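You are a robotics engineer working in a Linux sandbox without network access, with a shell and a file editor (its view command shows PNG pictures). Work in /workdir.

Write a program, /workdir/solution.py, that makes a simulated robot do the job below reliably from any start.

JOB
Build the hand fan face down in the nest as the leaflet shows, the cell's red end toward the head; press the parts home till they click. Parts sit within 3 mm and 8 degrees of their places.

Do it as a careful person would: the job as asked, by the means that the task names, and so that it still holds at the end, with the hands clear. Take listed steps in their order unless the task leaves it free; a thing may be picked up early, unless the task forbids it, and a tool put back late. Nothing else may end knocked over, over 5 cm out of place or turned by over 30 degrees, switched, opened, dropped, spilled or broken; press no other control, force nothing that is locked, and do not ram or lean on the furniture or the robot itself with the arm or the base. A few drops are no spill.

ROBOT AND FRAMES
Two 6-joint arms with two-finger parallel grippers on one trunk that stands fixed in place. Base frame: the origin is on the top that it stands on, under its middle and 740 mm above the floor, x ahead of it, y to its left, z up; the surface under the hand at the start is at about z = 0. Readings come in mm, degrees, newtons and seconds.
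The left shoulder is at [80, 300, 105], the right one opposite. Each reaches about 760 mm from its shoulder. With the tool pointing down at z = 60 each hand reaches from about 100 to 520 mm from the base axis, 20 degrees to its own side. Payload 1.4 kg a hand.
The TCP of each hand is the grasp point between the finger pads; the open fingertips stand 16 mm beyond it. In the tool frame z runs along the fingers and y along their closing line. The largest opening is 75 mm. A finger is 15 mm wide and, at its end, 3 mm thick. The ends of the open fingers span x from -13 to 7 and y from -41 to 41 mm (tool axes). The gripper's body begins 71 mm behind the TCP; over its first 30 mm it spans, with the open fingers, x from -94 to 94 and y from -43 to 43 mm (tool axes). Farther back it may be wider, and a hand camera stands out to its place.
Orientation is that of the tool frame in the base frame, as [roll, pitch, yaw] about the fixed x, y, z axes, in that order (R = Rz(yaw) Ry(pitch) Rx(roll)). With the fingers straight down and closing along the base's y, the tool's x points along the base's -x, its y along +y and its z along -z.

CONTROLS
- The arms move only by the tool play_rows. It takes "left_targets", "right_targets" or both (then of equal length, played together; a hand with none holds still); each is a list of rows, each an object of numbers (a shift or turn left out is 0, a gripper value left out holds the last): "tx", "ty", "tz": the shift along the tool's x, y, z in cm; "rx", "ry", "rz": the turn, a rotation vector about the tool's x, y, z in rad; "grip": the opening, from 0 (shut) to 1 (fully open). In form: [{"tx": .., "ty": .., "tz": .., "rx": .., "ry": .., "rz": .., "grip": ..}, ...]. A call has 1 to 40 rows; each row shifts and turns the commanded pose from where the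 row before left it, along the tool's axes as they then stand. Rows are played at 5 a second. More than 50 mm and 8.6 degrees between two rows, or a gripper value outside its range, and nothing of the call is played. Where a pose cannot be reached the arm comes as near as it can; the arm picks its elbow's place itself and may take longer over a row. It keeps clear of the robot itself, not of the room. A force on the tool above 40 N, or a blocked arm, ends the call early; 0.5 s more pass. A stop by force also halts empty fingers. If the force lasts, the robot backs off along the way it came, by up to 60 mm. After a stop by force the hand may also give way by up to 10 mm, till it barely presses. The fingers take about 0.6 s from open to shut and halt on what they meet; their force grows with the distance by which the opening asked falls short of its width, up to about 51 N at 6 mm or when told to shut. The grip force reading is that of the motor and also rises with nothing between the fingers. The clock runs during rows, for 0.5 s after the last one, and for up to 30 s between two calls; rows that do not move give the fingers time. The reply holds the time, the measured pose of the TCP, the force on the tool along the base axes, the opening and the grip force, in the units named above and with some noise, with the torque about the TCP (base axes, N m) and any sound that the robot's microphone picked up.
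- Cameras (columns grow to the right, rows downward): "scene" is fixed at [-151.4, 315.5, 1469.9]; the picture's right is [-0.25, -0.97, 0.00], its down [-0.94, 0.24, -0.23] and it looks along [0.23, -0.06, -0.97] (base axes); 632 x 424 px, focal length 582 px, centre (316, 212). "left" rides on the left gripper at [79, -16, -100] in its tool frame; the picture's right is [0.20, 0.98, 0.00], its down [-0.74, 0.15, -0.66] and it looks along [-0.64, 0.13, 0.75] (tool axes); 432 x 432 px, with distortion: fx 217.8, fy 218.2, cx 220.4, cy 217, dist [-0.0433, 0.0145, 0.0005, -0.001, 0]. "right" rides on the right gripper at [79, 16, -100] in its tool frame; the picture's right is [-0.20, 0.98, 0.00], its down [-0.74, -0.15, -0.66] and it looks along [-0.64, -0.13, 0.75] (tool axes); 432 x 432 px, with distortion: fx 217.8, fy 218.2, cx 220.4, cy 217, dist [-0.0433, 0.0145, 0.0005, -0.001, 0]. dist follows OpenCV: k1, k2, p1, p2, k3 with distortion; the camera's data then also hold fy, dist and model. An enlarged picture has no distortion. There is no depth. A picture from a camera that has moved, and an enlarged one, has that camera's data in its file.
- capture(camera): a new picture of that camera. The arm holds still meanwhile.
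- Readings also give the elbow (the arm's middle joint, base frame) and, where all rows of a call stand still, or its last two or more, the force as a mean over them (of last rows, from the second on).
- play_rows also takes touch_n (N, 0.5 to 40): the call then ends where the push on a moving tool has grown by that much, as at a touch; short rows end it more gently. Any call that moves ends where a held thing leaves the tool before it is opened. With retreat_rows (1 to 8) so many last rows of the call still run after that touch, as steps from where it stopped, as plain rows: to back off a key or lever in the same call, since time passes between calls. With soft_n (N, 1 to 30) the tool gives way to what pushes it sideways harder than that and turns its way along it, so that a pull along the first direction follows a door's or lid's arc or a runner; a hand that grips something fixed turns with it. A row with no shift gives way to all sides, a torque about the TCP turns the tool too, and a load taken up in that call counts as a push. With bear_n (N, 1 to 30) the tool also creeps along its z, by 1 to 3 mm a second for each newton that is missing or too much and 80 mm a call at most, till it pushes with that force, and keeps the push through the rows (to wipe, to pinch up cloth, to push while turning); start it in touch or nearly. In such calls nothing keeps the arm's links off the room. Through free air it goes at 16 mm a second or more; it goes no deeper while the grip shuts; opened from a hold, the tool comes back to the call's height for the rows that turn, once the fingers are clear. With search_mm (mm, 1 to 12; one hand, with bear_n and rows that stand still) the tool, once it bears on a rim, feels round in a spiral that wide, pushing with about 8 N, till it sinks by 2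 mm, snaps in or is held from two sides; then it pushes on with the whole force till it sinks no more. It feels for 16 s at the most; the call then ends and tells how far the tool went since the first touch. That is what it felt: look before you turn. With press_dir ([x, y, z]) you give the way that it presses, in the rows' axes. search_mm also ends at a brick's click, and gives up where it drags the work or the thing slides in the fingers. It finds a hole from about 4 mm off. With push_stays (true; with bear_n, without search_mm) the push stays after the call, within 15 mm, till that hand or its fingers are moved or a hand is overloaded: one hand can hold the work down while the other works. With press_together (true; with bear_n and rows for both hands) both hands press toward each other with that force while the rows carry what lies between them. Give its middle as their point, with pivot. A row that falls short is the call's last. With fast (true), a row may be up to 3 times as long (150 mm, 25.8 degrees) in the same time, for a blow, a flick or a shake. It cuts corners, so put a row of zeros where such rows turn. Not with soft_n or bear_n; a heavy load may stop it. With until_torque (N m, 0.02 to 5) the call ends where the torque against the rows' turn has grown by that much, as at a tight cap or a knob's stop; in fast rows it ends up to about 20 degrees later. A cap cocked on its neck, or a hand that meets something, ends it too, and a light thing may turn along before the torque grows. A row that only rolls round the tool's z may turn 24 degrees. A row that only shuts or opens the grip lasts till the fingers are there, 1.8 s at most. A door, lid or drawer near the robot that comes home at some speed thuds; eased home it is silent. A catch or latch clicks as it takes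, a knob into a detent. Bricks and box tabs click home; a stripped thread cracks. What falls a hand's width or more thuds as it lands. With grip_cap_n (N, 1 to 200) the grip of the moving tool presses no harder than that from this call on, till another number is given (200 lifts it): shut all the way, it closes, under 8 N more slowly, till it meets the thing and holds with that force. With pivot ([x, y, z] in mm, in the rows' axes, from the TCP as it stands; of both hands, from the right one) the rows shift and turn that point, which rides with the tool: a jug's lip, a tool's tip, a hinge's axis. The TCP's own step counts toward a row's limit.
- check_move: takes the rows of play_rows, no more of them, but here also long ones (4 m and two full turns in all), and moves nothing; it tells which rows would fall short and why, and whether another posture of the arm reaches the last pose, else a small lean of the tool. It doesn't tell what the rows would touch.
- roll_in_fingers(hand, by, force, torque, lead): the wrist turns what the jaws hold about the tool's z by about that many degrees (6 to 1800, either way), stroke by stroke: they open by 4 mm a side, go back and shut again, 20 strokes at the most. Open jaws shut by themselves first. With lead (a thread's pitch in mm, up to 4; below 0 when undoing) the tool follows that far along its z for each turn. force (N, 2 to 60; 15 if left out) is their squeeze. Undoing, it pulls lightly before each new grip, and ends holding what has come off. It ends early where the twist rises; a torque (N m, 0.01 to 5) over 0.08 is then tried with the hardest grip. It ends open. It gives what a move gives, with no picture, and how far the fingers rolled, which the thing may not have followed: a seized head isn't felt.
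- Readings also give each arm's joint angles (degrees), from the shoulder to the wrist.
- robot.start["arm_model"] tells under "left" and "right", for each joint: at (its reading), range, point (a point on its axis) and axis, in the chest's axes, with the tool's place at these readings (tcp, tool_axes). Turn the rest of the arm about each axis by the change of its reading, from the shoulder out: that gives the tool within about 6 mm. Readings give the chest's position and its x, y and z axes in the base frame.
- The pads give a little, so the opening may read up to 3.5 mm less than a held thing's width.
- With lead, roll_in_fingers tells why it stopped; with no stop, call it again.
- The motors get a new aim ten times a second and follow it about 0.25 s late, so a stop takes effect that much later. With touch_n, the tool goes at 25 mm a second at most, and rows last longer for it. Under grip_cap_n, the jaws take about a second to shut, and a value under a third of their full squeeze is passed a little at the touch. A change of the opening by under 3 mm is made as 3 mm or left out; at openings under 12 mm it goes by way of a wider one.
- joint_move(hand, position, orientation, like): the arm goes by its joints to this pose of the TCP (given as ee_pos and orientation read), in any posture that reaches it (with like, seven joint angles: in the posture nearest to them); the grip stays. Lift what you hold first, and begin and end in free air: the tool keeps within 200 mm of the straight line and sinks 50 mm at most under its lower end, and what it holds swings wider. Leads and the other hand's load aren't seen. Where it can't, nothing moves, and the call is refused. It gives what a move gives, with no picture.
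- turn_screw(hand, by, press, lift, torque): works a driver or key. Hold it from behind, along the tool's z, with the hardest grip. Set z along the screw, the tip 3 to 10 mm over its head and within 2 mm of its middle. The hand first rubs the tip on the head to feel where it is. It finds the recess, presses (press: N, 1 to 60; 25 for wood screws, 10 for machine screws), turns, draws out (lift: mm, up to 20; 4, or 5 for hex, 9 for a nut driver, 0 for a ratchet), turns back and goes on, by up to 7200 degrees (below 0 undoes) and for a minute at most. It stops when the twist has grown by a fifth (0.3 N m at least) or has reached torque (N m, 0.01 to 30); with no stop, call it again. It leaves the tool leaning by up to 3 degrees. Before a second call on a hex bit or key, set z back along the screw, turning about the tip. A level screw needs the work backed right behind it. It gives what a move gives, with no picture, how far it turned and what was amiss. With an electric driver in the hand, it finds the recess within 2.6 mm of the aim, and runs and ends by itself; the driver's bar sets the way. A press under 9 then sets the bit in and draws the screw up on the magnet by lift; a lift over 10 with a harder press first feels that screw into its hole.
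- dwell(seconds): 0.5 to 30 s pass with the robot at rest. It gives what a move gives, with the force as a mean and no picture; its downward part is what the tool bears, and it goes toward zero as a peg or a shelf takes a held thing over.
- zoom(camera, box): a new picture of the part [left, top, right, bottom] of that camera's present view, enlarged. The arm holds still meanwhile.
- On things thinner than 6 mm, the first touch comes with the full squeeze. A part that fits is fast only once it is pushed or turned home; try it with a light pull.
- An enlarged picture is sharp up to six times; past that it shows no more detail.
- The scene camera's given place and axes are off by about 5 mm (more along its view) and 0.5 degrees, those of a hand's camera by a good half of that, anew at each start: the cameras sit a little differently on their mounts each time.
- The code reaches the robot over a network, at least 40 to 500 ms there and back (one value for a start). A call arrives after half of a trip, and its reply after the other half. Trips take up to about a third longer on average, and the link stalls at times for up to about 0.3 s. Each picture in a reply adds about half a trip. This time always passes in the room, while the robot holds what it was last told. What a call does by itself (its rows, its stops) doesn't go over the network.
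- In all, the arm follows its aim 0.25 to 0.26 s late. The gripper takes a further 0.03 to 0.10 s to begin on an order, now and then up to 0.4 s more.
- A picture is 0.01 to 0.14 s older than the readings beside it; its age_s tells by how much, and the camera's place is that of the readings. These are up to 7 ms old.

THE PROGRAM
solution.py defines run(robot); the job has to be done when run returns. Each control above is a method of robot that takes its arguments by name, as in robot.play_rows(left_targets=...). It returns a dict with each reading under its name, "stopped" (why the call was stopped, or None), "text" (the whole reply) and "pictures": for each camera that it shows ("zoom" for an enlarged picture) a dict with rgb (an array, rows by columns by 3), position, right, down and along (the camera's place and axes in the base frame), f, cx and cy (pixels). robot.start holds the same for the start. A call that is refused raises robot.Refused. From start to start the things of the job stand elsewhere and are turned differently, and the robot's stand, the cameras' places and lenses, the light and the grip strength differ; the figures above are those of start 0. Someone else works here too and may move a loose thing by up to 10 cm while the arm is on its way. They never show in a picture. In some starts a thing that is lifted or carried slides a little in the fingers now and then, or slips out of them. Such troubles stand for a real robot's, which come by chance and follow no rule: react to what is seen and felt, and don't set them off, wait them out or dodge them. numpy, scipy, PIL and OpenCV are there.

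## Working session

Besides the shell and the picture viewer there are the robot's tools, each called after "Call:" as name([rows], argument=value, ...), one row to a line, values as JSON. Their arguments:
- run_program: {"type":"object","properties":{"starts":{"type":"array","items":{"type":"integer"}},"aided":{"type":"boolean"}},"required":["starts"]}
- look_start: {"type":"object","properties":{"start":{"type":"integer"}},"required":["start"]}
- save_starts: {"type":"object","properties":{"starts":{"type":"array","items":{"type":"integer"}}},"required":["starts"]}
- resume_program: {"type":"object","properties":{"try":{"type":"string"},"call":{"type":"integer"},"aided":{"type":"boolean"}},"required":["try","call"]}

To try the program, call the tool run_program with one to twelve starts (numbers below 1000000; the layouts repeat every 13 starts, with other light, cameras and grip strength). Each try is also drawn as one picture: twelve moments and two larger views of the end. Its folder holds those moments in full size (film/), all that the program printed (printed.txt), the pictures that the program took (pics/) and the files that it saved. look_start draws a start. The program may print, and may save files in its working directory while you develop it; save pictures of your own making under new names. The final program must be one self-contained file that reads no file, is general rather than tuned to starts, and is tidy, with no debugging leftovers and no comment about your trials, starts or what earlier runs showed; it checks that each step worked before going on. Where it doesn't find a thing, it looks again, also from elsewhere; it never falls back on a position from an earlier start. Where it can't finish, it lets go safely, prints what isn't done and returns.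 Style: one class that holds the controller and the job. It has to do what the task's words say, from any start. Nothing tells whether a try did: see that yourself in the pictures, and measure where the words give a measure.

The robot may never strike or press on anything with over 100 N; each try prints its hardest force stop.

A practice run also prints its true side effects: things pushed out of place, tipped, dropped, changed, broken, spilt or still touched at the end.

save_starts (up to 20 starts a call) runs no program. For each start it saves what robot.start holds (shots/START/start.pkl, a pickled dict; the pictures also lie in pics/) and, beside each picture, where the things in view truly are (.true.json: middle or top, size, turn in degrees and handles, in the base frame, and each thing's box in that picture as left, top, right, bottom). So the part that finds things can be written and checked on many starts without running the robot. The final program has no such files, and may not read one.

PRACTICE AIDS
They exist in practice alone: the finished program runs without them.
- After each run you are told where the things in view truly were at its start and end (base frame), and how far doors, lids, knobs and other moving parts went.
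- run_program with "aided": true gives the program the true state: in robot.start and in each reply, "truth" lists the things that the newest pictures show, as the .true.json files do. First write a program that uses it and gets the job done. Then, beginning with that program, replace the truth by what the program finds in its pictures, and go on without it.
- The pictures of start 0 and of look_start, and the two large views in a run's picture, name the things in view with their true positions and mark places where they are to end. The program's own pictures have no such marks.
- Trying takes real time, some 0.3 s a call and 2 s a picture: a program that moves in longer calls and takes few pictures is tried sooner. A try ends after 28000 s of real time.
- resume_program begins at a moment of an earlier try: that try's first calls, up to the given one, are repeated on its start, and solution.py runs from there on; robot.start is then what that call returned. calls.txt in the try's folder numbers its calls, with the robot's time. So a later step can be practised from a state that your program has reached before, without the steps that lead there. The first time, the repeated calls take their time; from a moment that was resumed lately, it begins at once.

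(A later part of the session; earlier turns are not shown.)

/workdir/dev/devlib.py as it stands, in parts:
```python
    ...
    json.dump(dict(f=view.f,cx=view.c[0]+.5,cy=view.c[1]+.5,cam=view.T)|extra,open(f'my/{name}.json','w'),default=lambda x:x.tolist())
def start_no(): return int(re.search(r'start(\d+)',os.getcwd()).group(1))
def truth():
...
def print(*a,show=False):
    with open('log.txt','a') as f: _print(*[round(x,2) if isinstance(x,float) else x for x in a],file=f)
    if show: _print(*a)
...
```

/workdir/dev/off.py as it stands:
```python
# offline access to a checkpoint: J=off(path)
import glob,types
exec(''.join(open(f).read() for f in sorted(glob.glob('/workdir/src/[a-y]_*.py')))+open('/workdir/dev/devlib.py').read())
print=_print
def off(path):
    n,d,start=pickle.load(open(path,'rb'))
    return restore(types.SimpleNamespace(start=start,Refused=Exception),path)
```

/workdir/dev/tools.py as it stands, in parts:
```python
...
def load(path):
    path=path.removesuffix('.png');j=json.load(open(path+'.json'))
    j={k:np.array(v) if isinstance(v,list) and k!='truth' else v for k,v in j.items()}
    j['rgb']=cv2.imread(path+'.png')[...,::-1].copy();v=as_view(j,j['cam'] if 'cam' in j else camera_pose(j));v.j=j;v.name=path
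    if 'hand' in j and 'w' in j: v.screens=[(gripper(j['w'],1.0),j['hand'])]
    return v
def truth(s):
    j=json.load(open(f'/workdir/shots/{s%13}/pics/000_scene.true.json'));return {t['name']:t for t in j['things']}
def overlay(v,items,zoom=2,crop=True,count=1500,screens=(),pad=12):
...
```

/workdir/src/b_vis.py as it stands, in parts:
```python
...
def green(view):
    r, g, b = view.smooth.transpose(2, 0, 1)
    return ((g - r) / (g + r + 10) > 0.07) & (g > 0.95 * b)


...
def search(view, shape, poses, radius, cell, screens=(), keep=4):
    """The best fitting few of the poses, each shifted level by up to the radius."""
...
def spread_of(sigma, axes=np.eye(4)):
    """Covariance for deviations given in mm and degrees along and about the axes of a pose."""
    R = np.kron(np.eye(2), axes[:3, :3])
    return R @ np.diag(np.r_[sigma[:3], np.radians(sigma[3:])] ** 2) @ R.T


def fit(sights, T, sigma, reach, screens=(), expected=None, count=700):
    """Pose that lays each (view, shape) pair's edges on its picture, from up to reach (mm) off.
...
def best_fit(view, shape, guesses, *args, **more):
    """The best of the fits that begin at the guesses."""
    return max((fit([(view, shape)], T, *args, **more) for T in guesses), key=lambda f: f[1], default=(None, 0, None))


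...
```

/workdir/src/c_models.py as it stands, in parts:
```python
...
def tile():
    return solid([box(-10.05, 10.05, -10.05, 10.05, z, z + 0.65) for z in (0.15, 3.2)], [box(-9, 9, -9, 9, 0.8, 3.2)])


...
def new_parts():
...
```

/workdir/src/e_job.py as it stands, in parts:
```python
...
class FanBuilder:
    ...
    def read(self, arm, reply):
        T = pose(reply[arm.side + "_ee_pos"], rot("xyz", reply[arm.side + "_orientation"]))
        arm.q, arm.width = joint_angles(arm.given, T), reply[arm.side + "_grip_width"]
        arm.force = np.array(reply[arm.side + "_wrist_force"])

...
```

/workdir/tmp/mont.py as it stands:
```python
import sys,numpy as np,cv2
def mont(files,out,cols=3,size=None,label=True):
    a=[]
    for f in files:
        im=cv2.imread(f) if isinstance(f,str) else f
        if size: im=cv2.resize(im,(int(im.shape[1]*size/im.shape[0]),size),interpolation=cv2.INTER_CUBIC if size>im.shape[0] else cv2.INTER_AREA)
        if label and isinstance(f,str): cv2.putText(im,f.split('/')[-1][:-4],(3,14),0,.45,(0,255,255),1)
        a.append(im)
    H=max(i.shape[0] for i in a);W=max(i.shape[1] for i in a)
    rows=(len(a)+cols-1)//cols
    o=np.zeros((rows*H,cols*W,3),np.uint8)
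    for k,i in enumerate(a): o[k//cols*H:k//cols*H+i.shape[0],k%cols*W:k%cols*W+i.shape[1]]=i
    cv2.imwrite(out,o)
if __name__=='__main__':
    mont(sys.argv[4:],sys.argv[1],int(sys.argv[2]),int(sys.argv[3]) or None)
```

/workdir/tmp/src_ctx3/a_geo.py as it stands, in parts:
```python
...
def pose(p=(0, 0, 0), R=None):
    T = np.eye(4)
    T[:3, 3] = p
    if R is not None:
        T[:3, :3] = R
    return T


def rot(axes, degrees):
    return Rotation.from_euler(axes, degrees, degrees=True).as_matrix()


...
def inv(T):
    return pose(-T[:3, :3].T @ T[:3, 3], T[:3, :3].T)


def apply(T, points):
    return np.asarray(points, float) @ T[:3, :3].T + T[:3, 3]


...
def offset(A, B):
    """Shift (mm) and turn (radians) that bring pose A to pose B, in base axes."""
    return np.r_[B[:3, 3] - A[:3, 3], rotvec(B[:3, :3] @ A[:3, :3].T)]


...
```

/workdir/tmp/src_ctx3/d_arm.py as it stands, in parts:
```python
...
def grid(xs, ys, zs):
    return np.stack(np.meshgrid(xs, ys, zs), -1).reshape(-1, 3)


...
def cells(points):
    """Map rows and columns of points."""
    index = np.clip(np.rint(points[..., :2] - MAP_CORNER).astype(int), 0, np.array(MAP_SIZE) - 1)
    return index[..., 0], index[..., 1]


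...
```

Call:
run_program(starts=[13,14,15,16,17,18])

```text
start 13: the program ran to its end; ended at 866 s after 521 calls; force stops 0; side effects: none; picture: runs/032_start13/film.png
truly, at the start (base frame, mm): front housing middle [170.0, 53.0, 13.0], turned 150.0 degrees; ceramic cooler tile middle [232.0, 416.0, 16.0], turned -123.0 degrees; round grille middle [347.0, -78.0, 6.0], turned -148.0 degrees; copper heat sink middle [240.0, 85.0, 5.0], turned -90.0 degrees; small rotor middle [300.0, 564.0, 8.0], turned 158.0 degrees; bare frame middle [156.0, 598.0, 9.0], turned 15.0 degrees; driver board middle [204.0, 374.0, 19.0], turned -123.0 degrees; banded cell middle [186.0, -61.0, 9.0], turned -150.0 degrees; cell clamp middle [383.0, 266.0, 6.0], turned -99.0 degrees; wire loop middle [176.0, 332.0, 16.0], turned -123.0 degrees; open back shell middle [348.0, 109.0, 17.0], turned 19.0 degrees; trim ring middle [9.0, 130.0, 5.0], turned -63.0 degrees; hand fan leaflet middle [548.0, 235.0, 133.0], turned -87.0 degrees; carton of trim rings middle [549.0, -295.0, 55.0], turned -88.0 degrees; parts pallet middle [204.0, 374.0, 8.0], turned -123.0 degrees; carton of rotors middle [543.0, -105.0, 85.0], turned -89.0 degrees
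truly, at the end (base frame, mm): front housing middle [284.0, 225.0, 23.0], turned -90.0 degrees; ceramic cooler tile middle [282.0, 224.0, 21.0], turned 169.0 degrees; round grille middle [347.0, -78.0, 6.0], turned -148.0 degrees; copper heat sink middle [283.0, 227.0, 27.0], turned 8.0 degrees; small rotor middle [300.0, 564.0, 8.0], turned 158.0 degrees; bare frame middle [156.0, 598.0, 9.0], turned 15.0 degrees; driver board middle [204.0, 374.0, 19.0], turned -123.0 degrees; banded cell middle [186.0, -61.0, 9.0], turned -150.0 degrees; cell clamp middle [383.0, 266.0, 6.0], turned -99.0 degrees; wire loop middle [176.0, 332.0, 16.0], turned -123.0 degrees; open back shell middle [348.0, 109.0, 17.0], turned 19.0 degrees; trim ring middle [9.0, 130.0, 5.0], turned -63.0 degrees; parts pallet middle [204.0, 374.0, 8.0], turned -123.0 degrees; carton of drums middle [543.0, -525.0, 55.0], turned -92.0 degrees; carton of back shells middle [549.0, 555.0, 70.0], turned -91.0 degrees; ring motor middle [258.0, -890.0, 9.0], turned -90.0 degrees
2 built

start 14: the program ran to its end; ended at 396 s after 201 calls; force stops 0; side effects: none; picture: runs/032_start14/film.png
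truly, at the start (base frame, mm): front housing middle [273.0, 90.0, 13.0], turned 67.0 degrees; ceramic cooler tile middle [145.0, 71.0, 16.0], turned -98.0 degrees; round grille middle [126.0, -474.0, 6.0], turned -7.0 degrees; copper heat sink middle [19.0, -120.0, 5.0], turned -89.0 degrees; small motor middle [401.0, -26.0, 8.0], turned 152.0 degrees; small rotor middle [121.0, 194.0, 8.0], turned -113.0 degrees; bare frame middle [264.0, -62.0, 9.0], turned -177.0 degrees; driver board middle [138.0, 22.0, 19.0], turned -98.0 degrees; banded cell middle [403.0, -300.0, 9.0], turned 166.0 degrees; cell clamp middle [205.0, -106.0, 6.0], turned 104.0 degrees; wire loop middle [130.0, -28.0, 16.0], turned -98.0 degrees; open back shell middle [324.0, -346.0, 17.0], turned -13.0 degrees; trim ring middle [236.0, -511.0, 5.0], turned 38.0 degrees; carton of front housings middle [543.0, 345.0, 55.0], turned -92.0 degrees; carton of back shells middle [549.0, 155.0, 70.0], turned -91.0 degrees; hand fan leaflet middle [564.0, -159.0, 133.0], turned -90.0 degrees
truly, at the end (base frame, mm): front housing middle [282.0, -175.0, 23.0], turned -90.0 degrees; ceramic cooler tile middle [282.0, -176.0, 18.0], turned 180.0 degrees; round grille middle [126.0, -474.0, 6.0], turned -7.0 degrees; copper heat sink middle [63.0, -90.0, 5.0], turned -89.0 degrees; small motor middle [401.0, -26.0, 8.0], turned 152.0 degrees; small rotor middle [121.0, 194.0, 8.0], turned -113.0 degrees; bare frame middle [264.0, -62.0, 9.0], turned -177.0 degrees; driver board middle [138.0, 22.0, 19.0], turned -98.0 degrees; banded cell middle [403.0, -300.0, 9.0], turned 166.0 degrees; cell clamp middle [205.0, -106.0, 6.0], turned 104.0 degrees; wire loop middle [130.0, -28.0, 16.0], turned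 -98.0 degrees; open back shell middle [324.0, -346.0, 17.0], turned -13.0 degrees; trim ring middle [236.0, -511.0, 5.0], turned 38.0 degrees; carton of rotors middle [543.0, -505.0, 85.0], turned -89.0 degrees
2 built

start 15: the program ran to its end; ended at 995 s after 558 calls; force stops 0; side effects: none; picture: runs/032_start15/film.png
truly, at the start (base frame, mm): front housing middle [341.0, 389.0, 13.0], turned 106.0 degrees; ceramic cooler tile middle [225.0, 390.0, 16.0], turned -108.0 degrees; round grille middle [252.0, 92.0, 6.0], turned -128.0 degrees; copper heat sink middle [318.0, 485.0, 5.0], turned 26.0 degrees; small motor middle [343.0, 288.0, 8.0], turned 60.0 degrees; small rotor middle [380.0, 551.0, 8.0], turned -149.0 degrees; bare frame middle [132.0, 525.0, 9.0], turned 148.0 degrees; driver board middle [210.0, 342.0, 19.0], turned -108.0 degrees; banded cell middle [128.0, 80.0, 9.0], turned 13.0 degrees; cell clamp middle [212.0, -17.0, 6.0], turned 92.0 degrees; wire loop middle [194.0, 295.0, 16.0], turned -108.0 degrees; open back shell middle [352.0, 11.0, 17.0], turned 5.0 degrees; trim ring middle [352.0, -136.0, 5.0], turned 7.0 degrees; hand fan leaflet middle [521.0, 188.0, 133.0], turned -91.0 degrees; carton of trim rings middle [599.0, -345.0, 55.0], turned -88.0 degrees; parts pallet middle [210.0, 342.0, 8.0], turned -108.0 degrees
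truly, at the end (base frame, mm): front housing middle [332.0, 175.0, 23.0], turned -92.0 degrees; round grille middle [252.0, 92.0, 6.0], turned -128.0 degrees; copper heat sink middle [332.0, 175.0, 24.0], turned -2.0 degrees; small motor middle [332.0, 175.0, 34.0], turned 99.0 degrees; small rotor middle [332.0, 175.0, 46.0], turned 132.0 degrees; bare frame middle [281.0, 175.0, 32.0], turned -90.0 degrees; driver board middle [291.0, 175.0, 37.0], turned -90.0 degrees; banded cell middle [246.0, 175.0, 34.0], turned -90.0 degrees; cell clamp middle [247.0, 175.0, 39.0], turned 90.0 degrees; wire loop middle [194.0, 295.0, 16.0], turned -108.0 degrees; trim ring middle [352.0, -136.0, 5.0], turned 7.0 degrees; parts pallet middle [210.0, 342.0, 8.0], turned -108.0 degrees
9 built

start 16: the program ran to its end; ended at 72 s after 42 calls; force stops 0; side effects: none; picture: runs/032_start16/film.png
truly, at the start (base frame, mm): front housing middle [244.0, 163.0, 13.0], turned -133.0 degrees; ceramic cooler tile middle [159.0, 25.0, 16.0], turned -97.0 degrees; round grille middle [261.0, -462.0, 6.0], turned -124.0 degrees; copper heat sink middle [221.0, 91.0, 5.0], turned 69.0 degrees; small motor middle [30.0, 94.0, 8.0], turned 12.0 degrees; small rotor middle [94.0, 150.0, 8.0], turned -131.0 degrees; bare frame middle [365.0, 14.0, 9.0], turned 13.0 degrees; driver board middle [153.0, -25.0, 19.0], turned -97.0 degrees; banded cell middle [380.0, -218.0, 9.0], turned -144.0 degrees; cell clamp middle [237.0, -306.0, 6.0], turned -132.0 degrees; wire loop middle [146.0, -75.0, 16.0], turned -97.0 degrees; open back shell middle [363.0, -361.0, 17.0], turned -2.0 degrees; trim ring middle [122.0, -544.0, 5.0], turned 36.0 degrees; carton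 of front housings middle [543.0, 345.0, 55.0], turned -92.0 degrees; hand fan leaflet middle [550.0, -183.0, 133.0], turned -86.0 degrees; carton of back shells middle [549.0, 155.0, 70.0], turned -91.0 degrees
truly, at the end (base frame, mm): front housing middle [244.0, 163.0, 13.0], turned -133.0 degrees; ceramic cooler tile middle [159.0, 25.0, 16.0], turned -97.0 degrees; round grille middle [261.0, -462.0, 6.0], turned -124.0 degrees; copper heat sink middle [221.0, 91.0, 5.0], turned 69.0 degrees; small motor middle [30.0, 94.0, 8.0], turned 12.0 degrees; small rotor middle [94.0, 150.0, 8.0], turned -131.0 degrees; bare frame middle [365.0, 14.0, 9.0], turned 13.0 degrees; driver board middle [153.0, -25.0, 19.0], turned -97.0 degrees; banded cell middle [380.0, -218.0, 9.0], turned -144.0 degrees; cell clamp middle [237.0, -306.0, 6.0], turned -132.0 degrees; wire loop middle [146.0, -75.0, 16.0], turned -97.0 degrees; open back shell middle [363.0, -361.0, 17.0], turned -2.0 degrees; trim ring middle [122.0, -544.0, 5.0], turned 36.0 degrees; carton of rotors middle [543.0, -505.0, 85.0], turned -89.0 degrees
0 built

start 17: the program ran to its end; ended at 570 s after 393 calls; force stops 0; side effects: none; picture: runs/032_start17/film.png
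truly, at the start (base frame, mm): front housing middle [407.0, 360.0, 13.0], turned -135.0 degrees; ceramic cooler tile middle [287.0, 256.0, 16.0], turned -111.0 degrees; round grille middle [244.0, -67.0, 6.0], turned 102.0 degrees; copper heat sink middle [362.0, 254.0, 5.0], turned 164.0 degrees; small motor middle [183.0, 139.0, 8.0], turned -59.0 degrees; small rotor middle [375.0, 161.0, 8.0], turned -95.0 degrees; bare frame middle [169.0, 447.0, 9.0], turned 87.0 degrees; driver board middle [269.0, 209.0, 19.0], turned -111.0 degrees; banded cell middle [353.0, -254.0, 9.0], turned 88.0 degrees; cell clamp middle [406.0, -132.0, 6.0], turned -76.0 degrees; wire loop middle [251.0, 163.0, 16.0], turned -111.0 degrees; open back shell middle [385.0, -4.0, 17.0], turned -26.0 degrees; trim ring middle [84.0, -76.0, 5.0], turned 68.0 degrees; parts pallet middle [269.0, 209.0, 8.0], turned -111.0 degrees; carton of rotors middle [593.0, -255.0, 85.0], turned -89.0 degrees; carton of back shells middle [599.0, 405.0, 70.0], turned -91.0 degrees
truly, at the end (base frame, mm): front housing middle [334.0, 76.0, 23.0], turned -91.0 degrees; ceramic cooler tile middle [334.0, 74.0, 21.0], turned -91.0 degrees; round grille middle [244.0, -67.0, 6.0], turned 102.0 degrees; copper heat sink middle [362.0, 254.0, 5.0], turned 164.0 degrees; small motor middle [183.0, 139.0, 8.0], turned -59.0 degrees; small rotor middle [375.0, 161.0, 8.0], turned -95.0 degrees; bare frame middle [169.0, 447.0, 9.0], turned 87.0 degrees; driver board middle [269.0, 208.0, 19.0], turned -108.0 degrees; banded cell middle [353.0, -254.0, 9.0], turned 88.0 degrees; cell clamp middle [406.0, -132.0, 6.0], turned -76.0 degrees; wire loop middle [251.0, 163.0, 16.0], turned -111.0 degrees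; open back shell middle [385.0, -4.0, 17.0], turned -26.0 degrees; trim ring middle [84.0, -76.0, 5.0], turned 68.0 degrees; parts pallet middle [269.0, 209.0, 8.0], turned -111.0 degrees
1 built

start 18: the program ran to its end; ended at 198 s after 132 calls; force stops 0; side effects: none; picture: runs/032_start18/film.png
truly, at the start (base frame, mm): front housing middle [280.0, 80.0, 13.0], turned -155.0 degrees; ceramic cooler tile middle [292.0, 454.0, 16.0], turned -105.0 degrees; round grille middle [188.0, 36.0, 6.0], turned -30.0 degrees; copper heat sink middle [375.0, 290.0, 5.0], turned -134.0 degrees; small motor middle [396.0, 190.0, 8.0], turned 122.0 degrees; small rotor middle [316.0, 284.0, 8.0], turned -62.0 degrees; bare frame middle [407.0, 482.0, 9.0], turned 159.0 degrees; driver board middle [280.0, 406.0, 19.0], turned -105.0 degrees; banded cell middle [249.0, 261.0, 9.0], turned 0.0 degrees; cell clamp middle [35.0, 129.0, 6.0], turned 171.0 degrees; wire loop middle [266.0, 358.0, 16.0], turned -105.0 degrees; open back shell middle [425.0, -9.0, 17.0], turned 7.0 degrees; trim ring middle [118.0, -157.0, 5.0], turned 151.0 degrees; parts pallet middle [280.0, 406.0, 8.0], turned -105.0 degrees; carton of trim rings middle [599.0, -345.0, 55.0], turned -88.0 degrees; hand fan leaflet middle [604.0, 160.0, 133.0], turned -91.0 degrees
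truly, at the end (base frame, mm): front housing middle [333.0, 176.0, 23.0], turned -90.0 degrees; ceramic cooler tile middle [331.0, 181.0, 21.0], turned -156.0 degrees; round grille middle [188.0, 36.0, 6.0], turned -30.0 degrees; copper heat sink middle [375.0, 290.0, 5.0], turned -134.0 degrees; small motor middle [396.0, 190.0, 8.0], turned 122.0 degrees; small rotor middle [316.0, 284.0, 8.0], turned -62.0 degrees; bare frame middle [407.0, 482.0, 9.0], turned 159.0 degrees; driver board middle [280.0, 406.0, 19.0], turned -105.0 degrees; banded cell middle [249.0, 261.0, 9.0], turned 0.0 degrees; cell clamp middle [35.0, 129.0, 6.0], turned 171.0 degrees; wire loop middle [266.0, 358.0, 16.0], turned -105.0 degrees; open back shell middle [425.0, -9.0, 17.0], turned 7.0 degrees; trim ring middle [118.0, -157.0, 5.0], turned 151.0 degrees; parts pallet middle [280.0, 406.0, 8.0], turned -105.0 degrees; hand fan leaflet middle [604.0, 160.0, 133.0], turned -91.0 degrees; carton of rotors middle [593.0, -155.0, 85.0], turned -89.0 degrees
1 built
```

```bash
cd /workdir; python3 dev/sm.py runs/032_*
```

```text
## runs/032_start13  t 1096 cpu 103
ready@45: | surveyed@122: | housing@152: Dl L-1 | tile@223: Dl SLID[ -7.46  1.5  5.68  0.01 -30.12  0.26] L5 ASKEW[-2.26 -0.6  1.79 -1.63 15.48 -7.83] P9 ASKEW[ 0.7 -0.39 1.38 11.82 -0.8 -1.75] P9 ASKEW[ 1.23 -0.22 1.72 10.21 -3.41 -2.73] P9 | Dl L3 L3 L3 L3 L2 ASKEW[-0.77 2.32 1.41 0.92 15.26 4.32] P24 <<the heat sink is not in its seat>> <<the heat sink is not to be seen>> <<the heat sink is not to be seen>> <<the heat sink is not to be seen>> <<the heat sink is not to be seen>> <<the heat sink is not to be seen>> <<the heat sink is not to be seen>> <<the heat sink is not to be seen>> !!Stopped: the heat sink is not to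 be seen. !!Not built in: heat sink, motor, rotor, frame, driver board, cell, cell clamp, wire loop, back shell, grille, trim ring.
## runs/032_start14  t 502 cpu 82
ready@45: | surveyed@118: | housing@149: Dr L-1 | tile@178: Dr L5 | Dr(0.36) <<no free way for the right arm>> Dr(0.18) <<no free way for the right arm>> Rr <<no free way for the right arm>> Rr <<no free way for the right arm>> <<no free way for the right arm>> <<no free way for the right arm>> <<no free way for the right arm>> <<no free way for the right arm>> !!Stopped: no free way for the right arm. !!Not built in: heat sink, motor, rotor, frame, driver board, cell, cell clamp, wire loop, back shell, grille, trim ring.
## runs/032_start15  t 1345 cpu 171
ready@45: | surveyed@119: | housing@171: Dl(0.38) {#128  the left forearm leant on something, up to 5 N} {#129  the left forearm leant on something, up to 5 N} {#130  the left forearm leant on something, up to 5 N} {#131  the left forearm leant on something, up to 4 N} {#132  the left forearm leant on something, up to 4 N} L6 L6 L-1 | tile@194: Dl L4 | sink@233: Dl L0* P14 | motor@306: Rl Rl Dl L1* P14 | rotor@366: Dl {#320 stopped in row 9 (left hand): the held thing left the tool; the commanded pose is now the measured one stopped in row 9 (left hand): the held thi} <<the rotor slipped out of the fingers>> Dl L0* P14 | frame@434: Rl Dl L0* P19 | board@470: Dl L1* P14 | cell@521: Rl Dl L5* P9 | clamp@557: Dl L-1* P14 | <<no grasp reaches the wire loop>> <<no grasp reaches the wire loop>> <<no grasp reaches the wire loop>> <<no grasp reaches the wire loop>> <<no grasp reaches the wire loop>> <<no grasp reaches the wire loop>> <<no grasp reaches the wire loop>> <<no grasp reaches the wire loop>> !!Stopped: no grasp reaches the wire loop. !!Not built in: wire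 loop, back shell, grille, trim ring.
## runs/032_start16 
!!Stopped: no free way for the left arm. !!Not built in: front housing, cooler tile, heat sink, motor, rotor, frame, driver board, cell, cell clamp, wire loop, bac
## runs/032_start17  t 739 cpu 76
ready@45: | surveyed@118: | housing@150: Dl L-1 | <<the cooler tile is not to be seen>> Dl <<the fingers missed the cooler tile>> Dl L4 ASKEW[ 0.88 -2.48  1.25 -17.01 -0.62  0.65] <<the fingers missed the cooler tile>> <<the cooler tile is not to be seen>> <<the cooler tile is not to be seen>> <<the cooler tile is not to be seen>> <<the cooler tile is not to be seen>> <<the cooler tile is not to be seen>> !!Stopped: the cooler tile is not to be seen. !!Not built in: cooler tile, heat sink, motor, rotor, frame, driver board, cell, cell clamp, wire loop, back shell, grille
## runs/032_start18  t 297 cpu 36
ready@45: | surveyed@88: | housing@113: Dl L-1 | Dl SLID[ -7.63  1.01 11.04  0.16 -15.41 -1.66] SLID[ -1.66  0.32  1.68 -0.73 -14.65  0.08] {#126  left hand out of reach, approached as far as the arm can: row 2 (row 2: joint 4 at its end (1 is at the shoulder); short by 2.0 mm and 4.0 degre} L4 {#132  left hand out of reach, approached as far as the arm can: row 1 (row 1: joint 4 at its end (1 is at the shoulder); short by 9.0 mm and 0.0 degre} <<no free way for the left arm>> <<no free way for the left arm>> <<no free way for the left arm>> <<the cooler tile is not to be seen>> <<the cooler tile is not to be seen>> <<the cooler tile is not to be seen>> <<the cooler tile is not to be seen>> <<the cooler tile is not to be seen>> !!Stopped: the cooler tile is not to be seen. !!The left hand is not clear: no free way for the left arm. !!Not built in: cooler tile, heat sink, motor, rotor, frame, driver board, cell, cell clamp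, wire loop, back shell, grille
```

```bash
cd /workdir && for s in 13 18 17; do echo "--- $s"; grep -v settle runs/032_start$s/log.txt | awk '/built front/{f=1} f' | grep -v '^    ' | head -22 | cut -c1-170; done; python3 tmp/mont.py tmp/m.jpg 4 400 runs/032_start13/my/*sight_cooler*.png runs/032_start13/my/*held_cooler*.png runs/032_start13/my/*hover_cooler*.png $(ls runs/032_start13/my/*placed_cooler*.png | head -1) runs/032_start18/my/*sight_cooler*.png runs/032_start18/my/*held_cooler*.png runs/032_start18/my/*hover_cooler*.png $(ls runs/032_start17/my/*placed_cooler*.png | head -1)
```

```text
--- 13
== checkpoint 152 built front housing t 365 cpu 55
plan cooler tile left direct 0.96 0
  sight [-1.96  1.58  0.01  0.27  0.26  0.05] 0.65 r 202.53 free z 0.3
  grip 18.9 20 off [ 0.05  0.04 -0.6 ] [ 0.25  0.13 -0.61]
  in hand [-1.44 -0.07 -0.37 -0.38 -0.46  0.36] 0.47 0.5 
== checkpoint 168 over cooler tile t 396 cpu 56
  in hand [ -7.46   1.5    5.68   0.01 -30.12   0.26] 0.62 0.75 SLID
  nest [ 0.26  0.36 -0.19  0.06 -0.09  0.18] 0.46
  work [-0.45 -0.27 -0.16 -0.01  0.01 -0.21] 0.48
  start [ 0.51 -0.34  5.91] dipped [-0.6  -0.1   5.06]
  slid [-0.78 -0.22  5.39]
  lowered [-0.78 -0.22  5.39] [ 0.4 -0.5  1.4]
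  nest [ 0.44  0.37 -0.24  0.05 -0.09  0.06] 0.39
  work [-0.66 -0.32 -0.16 -0.01  0.01 -0.54] 0.43
  placed [-2.26 -0.6   1.79 -1.63 15.48 -7.83] 0.46 0.59 ASKEW
  push 9 [0.62 0.5  1.66] [ 2.5 -0.1 14.8]
  nest [ 0.45  0.71 -0.01  0.02 -0.08  0.02] 0.38
  work [-0.72 -0.26 -0.15  0.01  0.02 -0.34] 0.36
  placed [ 0.7  -0.39  1.38 11.82 -0.8  -1.75] 0.44 0.53 ASKEW
  push 9 [-0.37  0.83  0.93] [ 1.9  1.4 15.1]
  nest [-0.15  0.51 -0.71 -0.01 -0.04  0.03] 0.38
  work [-0.02 -0.01 -0.02 -0.   -0.01  0.03] 0.46
--- 18
== checkpoint 113 built front housing t 256 cpu 34
plan cooler tile left direct 0.94 0
  sight [-0.58  1.94  0.34  0.12  0.22  0.24] 0.64 r 282.28 free z 0.65
  grip 19.0 20 off [ 0.1  -0.31 -0.14] [-0.39 -0.31 -0.36]
  in hand [ -7.63   1.01  11.04   0.16 -15.41  -1.66] 0.47 0.64 SLID
== checkpoint 124 over cooler tile t 282 cpu 35
  in hand [ -1.66   0.32   1.68  -0.73 -14.65   0.08] 0.62 0.71 SLID
  nest [-0.65  0.44  0.88 -0.02 -0.01  0.14] 0.39
  work [ 0.19  0.71 -0.01  0.01 -0.    0.03] 0.46
  #126  left hand out of reach, approached as far as the arm can: row 2 (row 2: joint 4 at its end (1 is at the shoulder); short by 2.0 mm and 4.0 degrees)
  start [ 0.62 -0.14  7.14] dipped [-0.83 -0.22  3.88]
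  lowered [-0.83 -0.22  3.88] [-1.9  0.9 -0.1]
  #132  left hand out of reach, approached as far as the arm can: row 1 (row 1: joint 4 at its end (1 is at the shoulder); short by 9.0 mm and 0.0 degrees)
TROUBLE no free way for the left arm
== checkpoint 132 trouble t 297 cpu 36
TROUBLE no free way for the left arm
== checkpoint 132 trouble t 297 cpu 36
TROUBLE no free way for the left arm
== checkpoint 132 trouble t 297 cpu 36
TROUBLE the cooler tile is not to be seen
== checkpoint 132 trouble t 297 cpu 36
TROUBLE the cooler tile is not to be seen
--- 17
== checkpoint 150 built front housing t 323 cpu 42
  blob [ 505.43 -195.05    8.  ] 34.1
  blob [  91.26 -385.6     8.  ] 19.7
TROUBLE the cooler tile is not to be seen
== checkpoint 209 trouble t 430 cpu 50
  blob [ 83.76 390.4    8.  ] 16.3
  blob [ 510.63 -192.23    8.  ] 34.8
  blob [257.97 189.45   8.  ] 57.8
found pallet [268.36 203.26   0.  ] 69 2.07
  blob [ 519.48 -192.87    8.  ] 40.7
  pedestal [('cooler tile', np.float64(0.37)), ('driver board', 0), ('wire loop', np.float64(0.67))]
  pedestal [('cooler tile', np.float64(0.47)), ('driver board', 0)]
  pedestal [('driver board', 0)]
plan cooler tile left direct 0.96 0
  sight [-1.29  4.4  -1.16  0.17  0.12  2.68] 0.37 r 227.63 free z -2.47
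  grip 24.9 20 off [-0.11  0.04 -0.28] [ 0.19  0.14 -0.38]
TROUBLE the fingers missed the cooler tile
== checkpoint 288 trouble t 575 cpu 64
  blob [254.11 208.45   8.  ] 75.7
found pallet [268.45 204.84   0.  ] 69 2.17
  pedestal [('cooler tile', np.float64(0.56)), ('driver board', 0), ('wire loop', np.float64(0.68))]
  pedestal [('cooler tile', np.float64(0.47)), ('driver board', np.float64(0.59))]
```

View /workdir/tmp/m.jpg

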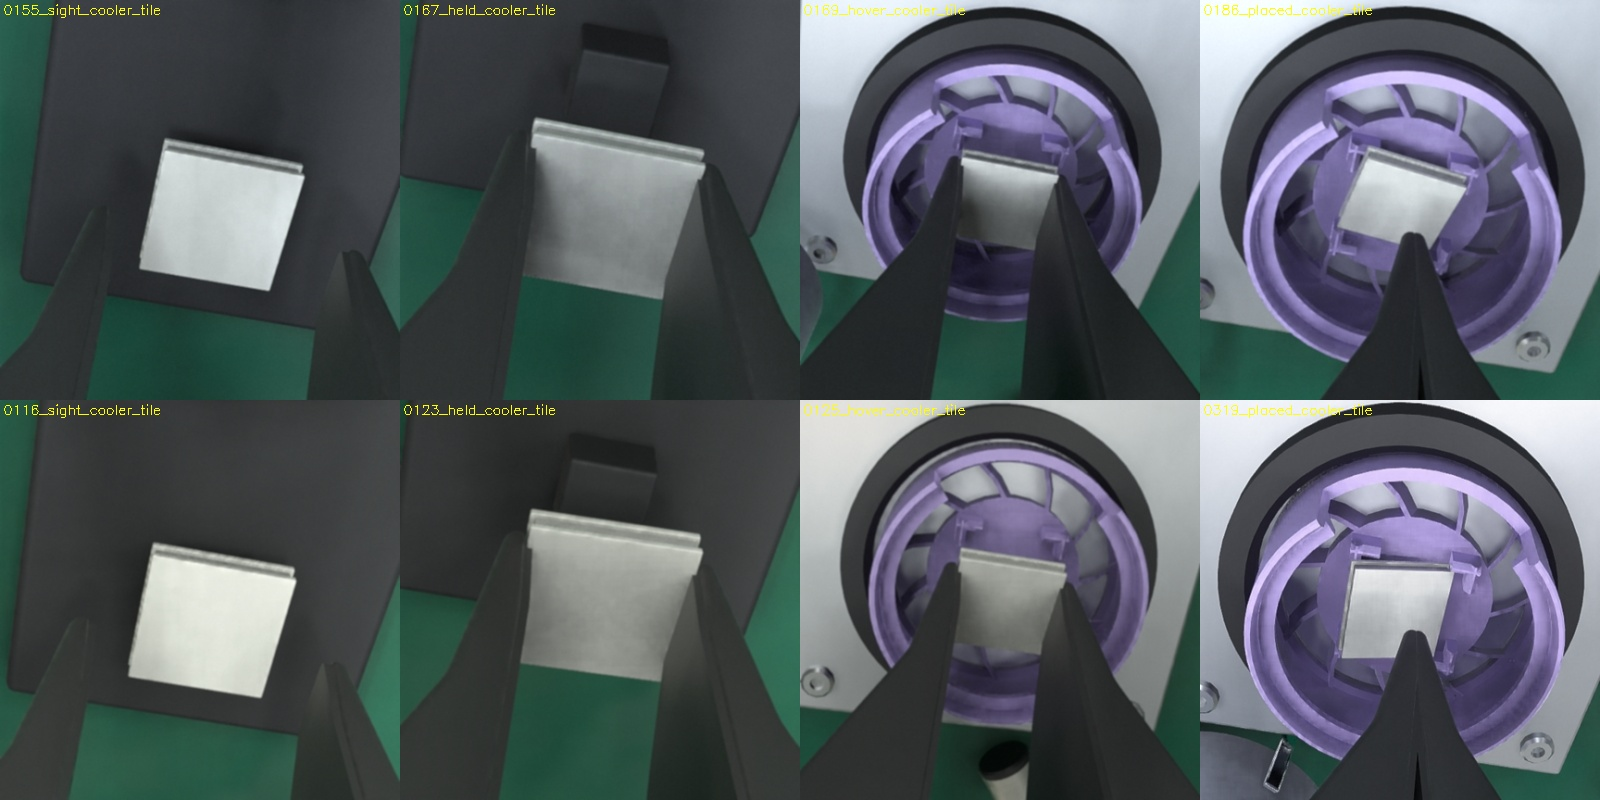

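```bash
cd /workdir && grep -v settle runs/032_start17/log.txt | grep -v '^    ' | awk '/checkpoint 288/{f=1} f' | sed -n '5,22p' | cut -c1-170; echo; grep -v settle runs/032_start17/log.txt | awk '/surveyed/{exit} 1' | grep -A8 -i 'blob \[2[4-8].* 2[0-9][0-9]\.\|blob \[2[4-8].* 1[6-9][0-9]\.' | head -50; grep -h "free z" -B1 runs/03[12]*/log.txt | grep -v '^--' | paste - - | awk '{n=$2; if($3!="left"&&$3!="right") n=$3; for(i=1;i<=NF;i++) if($i=="r") r=$(i+1); a[n]=a[n] sprintf(" %d:%.1f",r,$NF)} END{for(k in a) print k,a[k]}'
```

```text
  pedestal [('cooler tile', np.float64(0.47)), ('driver board', np.float64(0.59))]
  pedestal [('cooler tile', np.float64(0.8))]
plan cooler tile left direct 0.95 0
  sight [ 1.57  2.4  -0.29  0.63 -0.4   0.6 ] 0.71 r 232.68 free z -0.22
  grip 18.6 20 off [-0.44  0.03  0.14] [-0.52  0.73 -0.46]
  in hand [-0.76  0.07 -0.26 -0.27 -0.77  0.32] 0.59 0.58 
== checkpoint 305 over cooler tile t 604 cpu 68
  in hand [-0.02  0.01 -0.   -0.01 -0.02  0.05] 0.66 0.71 
  nest [ 0.88 -0.54  0.03  0.03 -0.06  0.17] 0.45
  work [-0.89 -0.32 -0.18  0.    0.   -0.03] 0.5
  start [ 0.49 -0.18  7.21] dipped [ 0.7  -0.37  6.31]
  slid [ 0.31 -1.06  4.34]
  lowered [ 0.31 -1.06  4.34] [-0.8  1.   4. ]
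  nest [ 0.47 -0.2   0.21  0.02 -0.05  0.07] 0.39
  work [-0.61  0.44 -0.19 -0.    0.01  0.54] 0.46
  placed [  0.88  -2.48   1.25 -17.01  -0.62   0.65] 0.57 0.68 ASKEW
  grip 25.8 20 off [-0.28 -0.98  4.64] [-0.28 -0.98  4.64]
TROUBLE the fingers missed the cooler tile

rotor  256:0.9 413:3.6 265:1.1
cell  102:3.0 247:3.5 237:-0.7 260:-1.1
board  179:-0.6 165:0.4
sink  380:1.2 282:1.1 277:0.3 182:-0.1 325:2.3
loop  167:-1.4
grille  460:2.4
motor  328:2.2 273:2.7 283:2.6 259:3.6 279:2.7
ring  329:0.4 290:-0.2
frame  323:0.5 187:2.6 258:2.9
shell  331:-0.1
clamp  155:-0.9 268:-1.7 359:-0.3
tile  340:-0.5 203:-0.2 202:0.3 380:0.4 196:0.1 227:-2.5 232:-0.2 282:0.7
housing  497:1.2 215:-0.2 277:-0.1 269:0.8 444:0.7 302:1.5 352:1.1 315:0.0
```

```bash
cd /workdir && ls runs/032_start17/my | grep png | head -40 | tr '\n' ' '; cat runs/032_start16/log.txt | head; python3 tmp/mont.py tmp/m.jpg 3 420 runs/032_start17/ov/*hover_cooler* $(ls runs/032_start17/my/*sight_cooler*.png) 
```

```text
0048_wide.png 0049_blob.png 0050_blob.png 0051_blob.png 0053_wide.png 0054_blob.png 0056_wide.png 0058_wide.png 0059_blob.png 0061_wide.png 0062_blob.png 0064_wide.png 0065_blob.png 0067_wide.png 0068_blob.png 0070_wide.png 0072_wide.png 0074_wide.png 0075_blob.png 0077_wide.png 0079_wide.png 0081_wide.png 0082_blob.png 0083_blob.png 0084_blob.png 0086_wide.png 0087_blob.png 0090_wide.png 0091_blob.png 0093_wide.png 0095_wide.png 0097_wide.png 0099_wide.png 0101_wide.png 0103_wide.png 0105_wide.png 0107_wide.png 0109_wide.png 0111_wide.png 0113_wide.png nest guess [ 281.4  -193.29    2.15] -90.91 0.79
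mount right [-2.54 -2.53 -1.29  0.   -0.   -0.  ] 0.59
right errors [ 0.03  0.19  0.35  2.51 -1.9   1.41] flange [-1.01 -0.2  -2.31] sights 7
mount left [ 0.1  -1.58 -3.82  0.   -0.   -0.  ] 0.65
Stopped: no free way for the left arm.
Not built in: front housing, cooler tile, heat sink, motor, rotor, frame, driver board, cell, cell clamp, wire loop, back shell, grille, trim ring.
```

View /workdir/tmp/m.jpg

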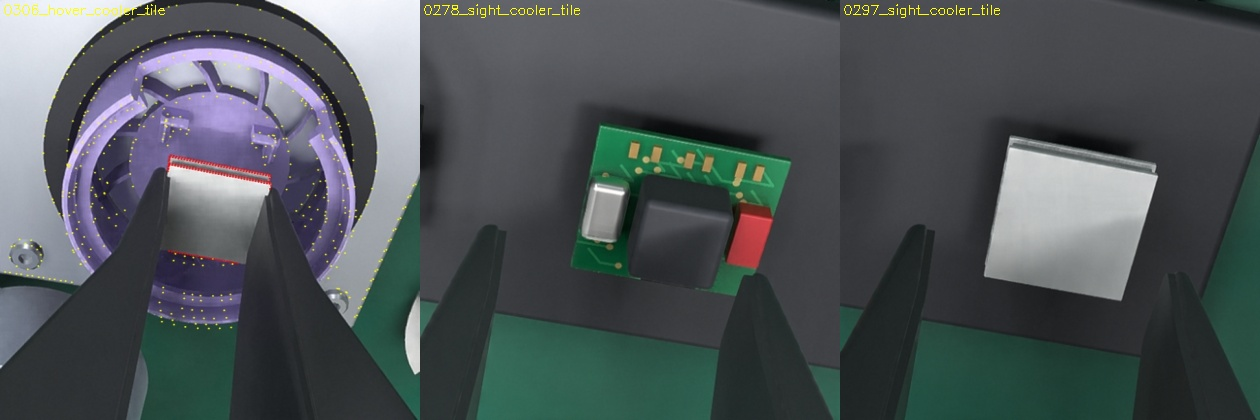

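```bash
cd /workdir && cat > tmp/c1.py <<'E'
exec(open('dev/tools.py').read())
sh=tile();ims=[]
g=[p for p in new_parts() if p.name=='cooler tile'][0].grasps[0].pose
for n in ('032_start13/my/0167_held_cooler_tile','032_start18/my/0123_held_cooler_tile','031_start8/my/0153_held_cooler_tile'):
    v=load('runs/'+n);E=v.j['hand']@inv(g)
    for G in [E]+search(v,sh,[E],3,.5,keep=2):
        T,m,_=fit([(v,sh)],G,spread_of((.6,.3,.5,1,2,2),v.j['hand']),.6,expected=E)
        print(offset(np.eye(4),inv(E)@T)*[1,1,1,57,57,57],m)
    T,m,_=best_fit(v,sh,[E]+search(v,sh,[E],3,.5,keep=2),spread_of((.6,.3,.5,1,2,2),v.j['hand']),.6,expected=E)
    im=overlay(v,[(sh,T)],zoom=4,count=300)[:330,:560];ims.append(im)
mont(ims,'tmp/m.jpg',3)
E
python3 tmp/c1.py
```

```text
[ 0.07  0.03  0.07  0.06 -0.02  0.63] 0.18569968270973042
[ 1.79 -0.03  0.57  0.46 -1.01 -0.64] 0.47886329647612813
[ 1.79 -0.03  0.57  0.46 -1.01 -0.64] 0.47898197934042963
[ 0.28  0.06 -0.05 -0.45  1.5   1.31] 0.4659685858454337
[ 0.28  0.06 -0.05 -0.45  1.51  1.32] 0.46778655478233516
[ 0.29  0.05 -0.06 -0.44  1.45  1.28] 0.4648043726594135
[ 0.77  0.06  0.15  0.11 -0.71  0.14] 0.5585553920356634
[ 0.77  0.06  0.15  0.11 -0.72  0.15] 0.5547560518628657
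[ 0.8   0.05  0.21  0.03 -1.06  0.08] 0.5508501317395298
```

View /workdir/tmp/m.jpg

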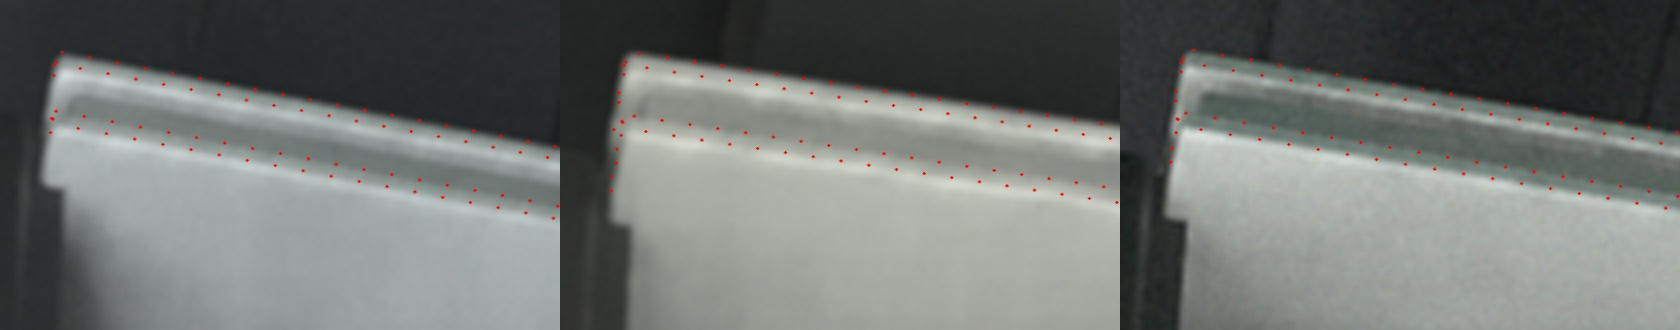

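```bash
cd /workdir && grep -v settle runs/032_start15/log.txt | grep -v '^    ' | awk '/surveyed/{f=1} f' | sed -n '2,26p' | cut -c1-150; grep -v settle runs/032_start15/log.txt | grep -v '^    ' | awk '/built motor/{f=1} f' | sed -n '2,14p' | cut -c1-150; cat > tmp/map.py <<'E'
exec(open('dev/off.py').read())
def show(J,f,pts=()):
    h=J.maps[0];im=np.dstack([np.uint8(np.clip(h*4,0,255))]*3);im[...,1]=np.maximum(im[...,1],np.uint8(J.mat.repeat(4,0).repeat(4,1))*70)
    for p in pts: r,c=cells(np.array(p));cv2.circle(im,(int(c),int(r)),3,(0,0,255),-1)
    im=im[200:950,100:1600][::-1,::-1];cv2.imwrite(f,cv2.resize(im,None,fx=.6,fy=.6,interpolation=cv2.INTER_AREA))
if __name__=='__main__':
    J=off(sys.argv[1]);s=int(re.search(r'start(\d+)',sys.argv[1])[1]);pts=[]
    for t in json.load(open(f'/workdir/shots/{s%13}/pics/000_scene.true.json'))['things']:
        if 'carton' in t['name'] or 'leaflet' in t['name']:
            pts+=list(apply(pose(t['centre'],rot('z',t['yaw'])),grid([-t['size'][0]/2,t['size'][0]/2],[-t['size'][1]/2,t['size'][1]/2],[0])))
    show(J,'tmp/map.png',pts)
E
python3 tmp/map.py runs/032_start15/cp_*surveyed.pk; ls runs/032_start15/film; python3 tmp/mont.py tmp/m.jpg 2 450 tmp/map.png runs/032_start15/my/*sight_front*png
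```

```text
plan front housing left direct 0.38 15
  sight [-0.65  1.14  1.28  0.32  0.16 -0.33] 0.56 r 302.65 free z 1.49
  #128  the left forearm leant on something, up to 5 N
  #129  the left forearm leant on something, up to 5 N
  #130  the left forearm leant on something, up to 5 N
  #131  the left forearm leant on something, up to 4 N
  #132  the left forearm leant on something, up to 4 N
  grip 57.9 59 off [-1.    0.24  0.05] [-0.19  0.14 -0.11]
  in hand [-0.83  0.1  -0.51 -0.29 -0.05  0.04] 0.53 0.53 
== checkpoint 135 over front housing t 353 cpu 42
  in hand [-0.02  0.01 -0.02  0.02 -0.01 -0.02] 0.51 0.51 
  nest [ 1.92  0.09  0.08 -0.07  0.    0.21] 0.66
  start [0.27 0.42 8.98] dipped [-0.66  0.1   6.52]
  slid [-0.25  1.07  6.24]
  lowered [-0.25  1.07  6.24] [-0.6 -0.6  3.3]
  in hand [ 0.   -0.02  0.01  0.04  0.02  0.02] 0.52 0.51 
  nest [ 2.03 -0.43  0.09 -0.09 -0.02  0.22] 0.66
  start [0.36 0.76 8.85] dipped [-0.05  0.72  6.38]
  slid [0.83 1.84 6.22]
  lowered [0.83 1.84 6.22] [-0.5  0.   3.3]
  in hand [ 0.02 -0.01  0.01  0.03  0.07 -0.02] 0.52 0.52 
  nest [ 1.99 -0.6   0.26 -0.1  -0.01  0.24] 0.67
  start [0.39 1.19 9.16] dipped [ 0.24 -0.5   5.23]
  slid [ 0.33 -1.28  0.92]
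  lowered [-0.41 -2.28 -0.76] [-1.5 -1.7  5.3]
plan rotor left direct 0.92 0
  sight [ 0.18  1.01  2.89  0.2  -0.14  0.05] 0.6 r 413.96 free z 3.63
  grip 16.3 18 off [ 0.32 -0.83  0.96] [-1.26 -0.83  0.87]
  in hand [-2.3  -0.14 -0.86  0.14 -0.24 -0.08] 0.59 0.61 
  #320 stopped in row 9 (left hand): the held thing left the tool; the commanded pose is now the measured one stopped in row 9 (left hand): the held t
TROUBLE the rotor slipped out of the fingers
== checkpoint 320 trouble t 768 cpu 58
  blob [278.52 452.96   8.  ] 21.2
found rotor [278.84 451.84   0.  ] 50 2.16
plan rotor left direct 0.98 0
  sight [-0.23 -0.16  0.84  0.15  0.03  0.1 ] 0.62 r 265.94 free z 1.06
  grip 16.2 18 off [-0.34 -0.14  0.44] [-0.64  0.46  0.64]
  in hand [-1.17 -0.02 -0.39 -0.1  -0.19  0.17] 0.52 0.53 
00_0s.png
01_38s.png
02_81s.png
03_122s.png
04_174s.png
05_246s.png
06_344s.png
07_473s.png
08_652s.png
09_761s.png
10_893s.png
11_995s.png
```

View /workdir/tmp/m.jpg

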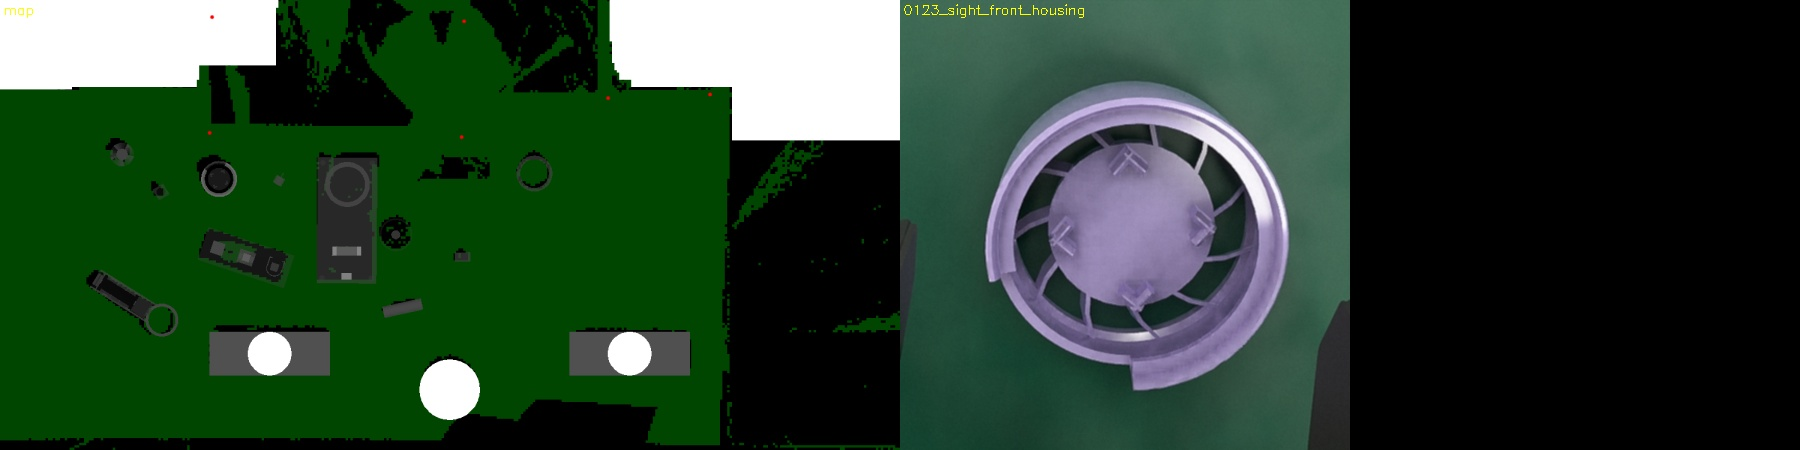

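```bash
cd /workdir && cat > tmp/c3.py <<'E'
exec(open('dev/tools.py').read())
fs=sorted(glob.glob('runs/032_start15/my/*wide.png'))[:5];ims=[];ms=[]
for f in fs[:4]:
    v=load(f);ims.append(v.rgb[...,::-1].copy());m=v.rgb[...,::-1].copy();m[green(v)]=(255,0,255);ms.append(m)
mont(ims+ms,'tmp/m.jpg',4,380)
E
python3 tmp/c3.py
```

```text
(no output)
```

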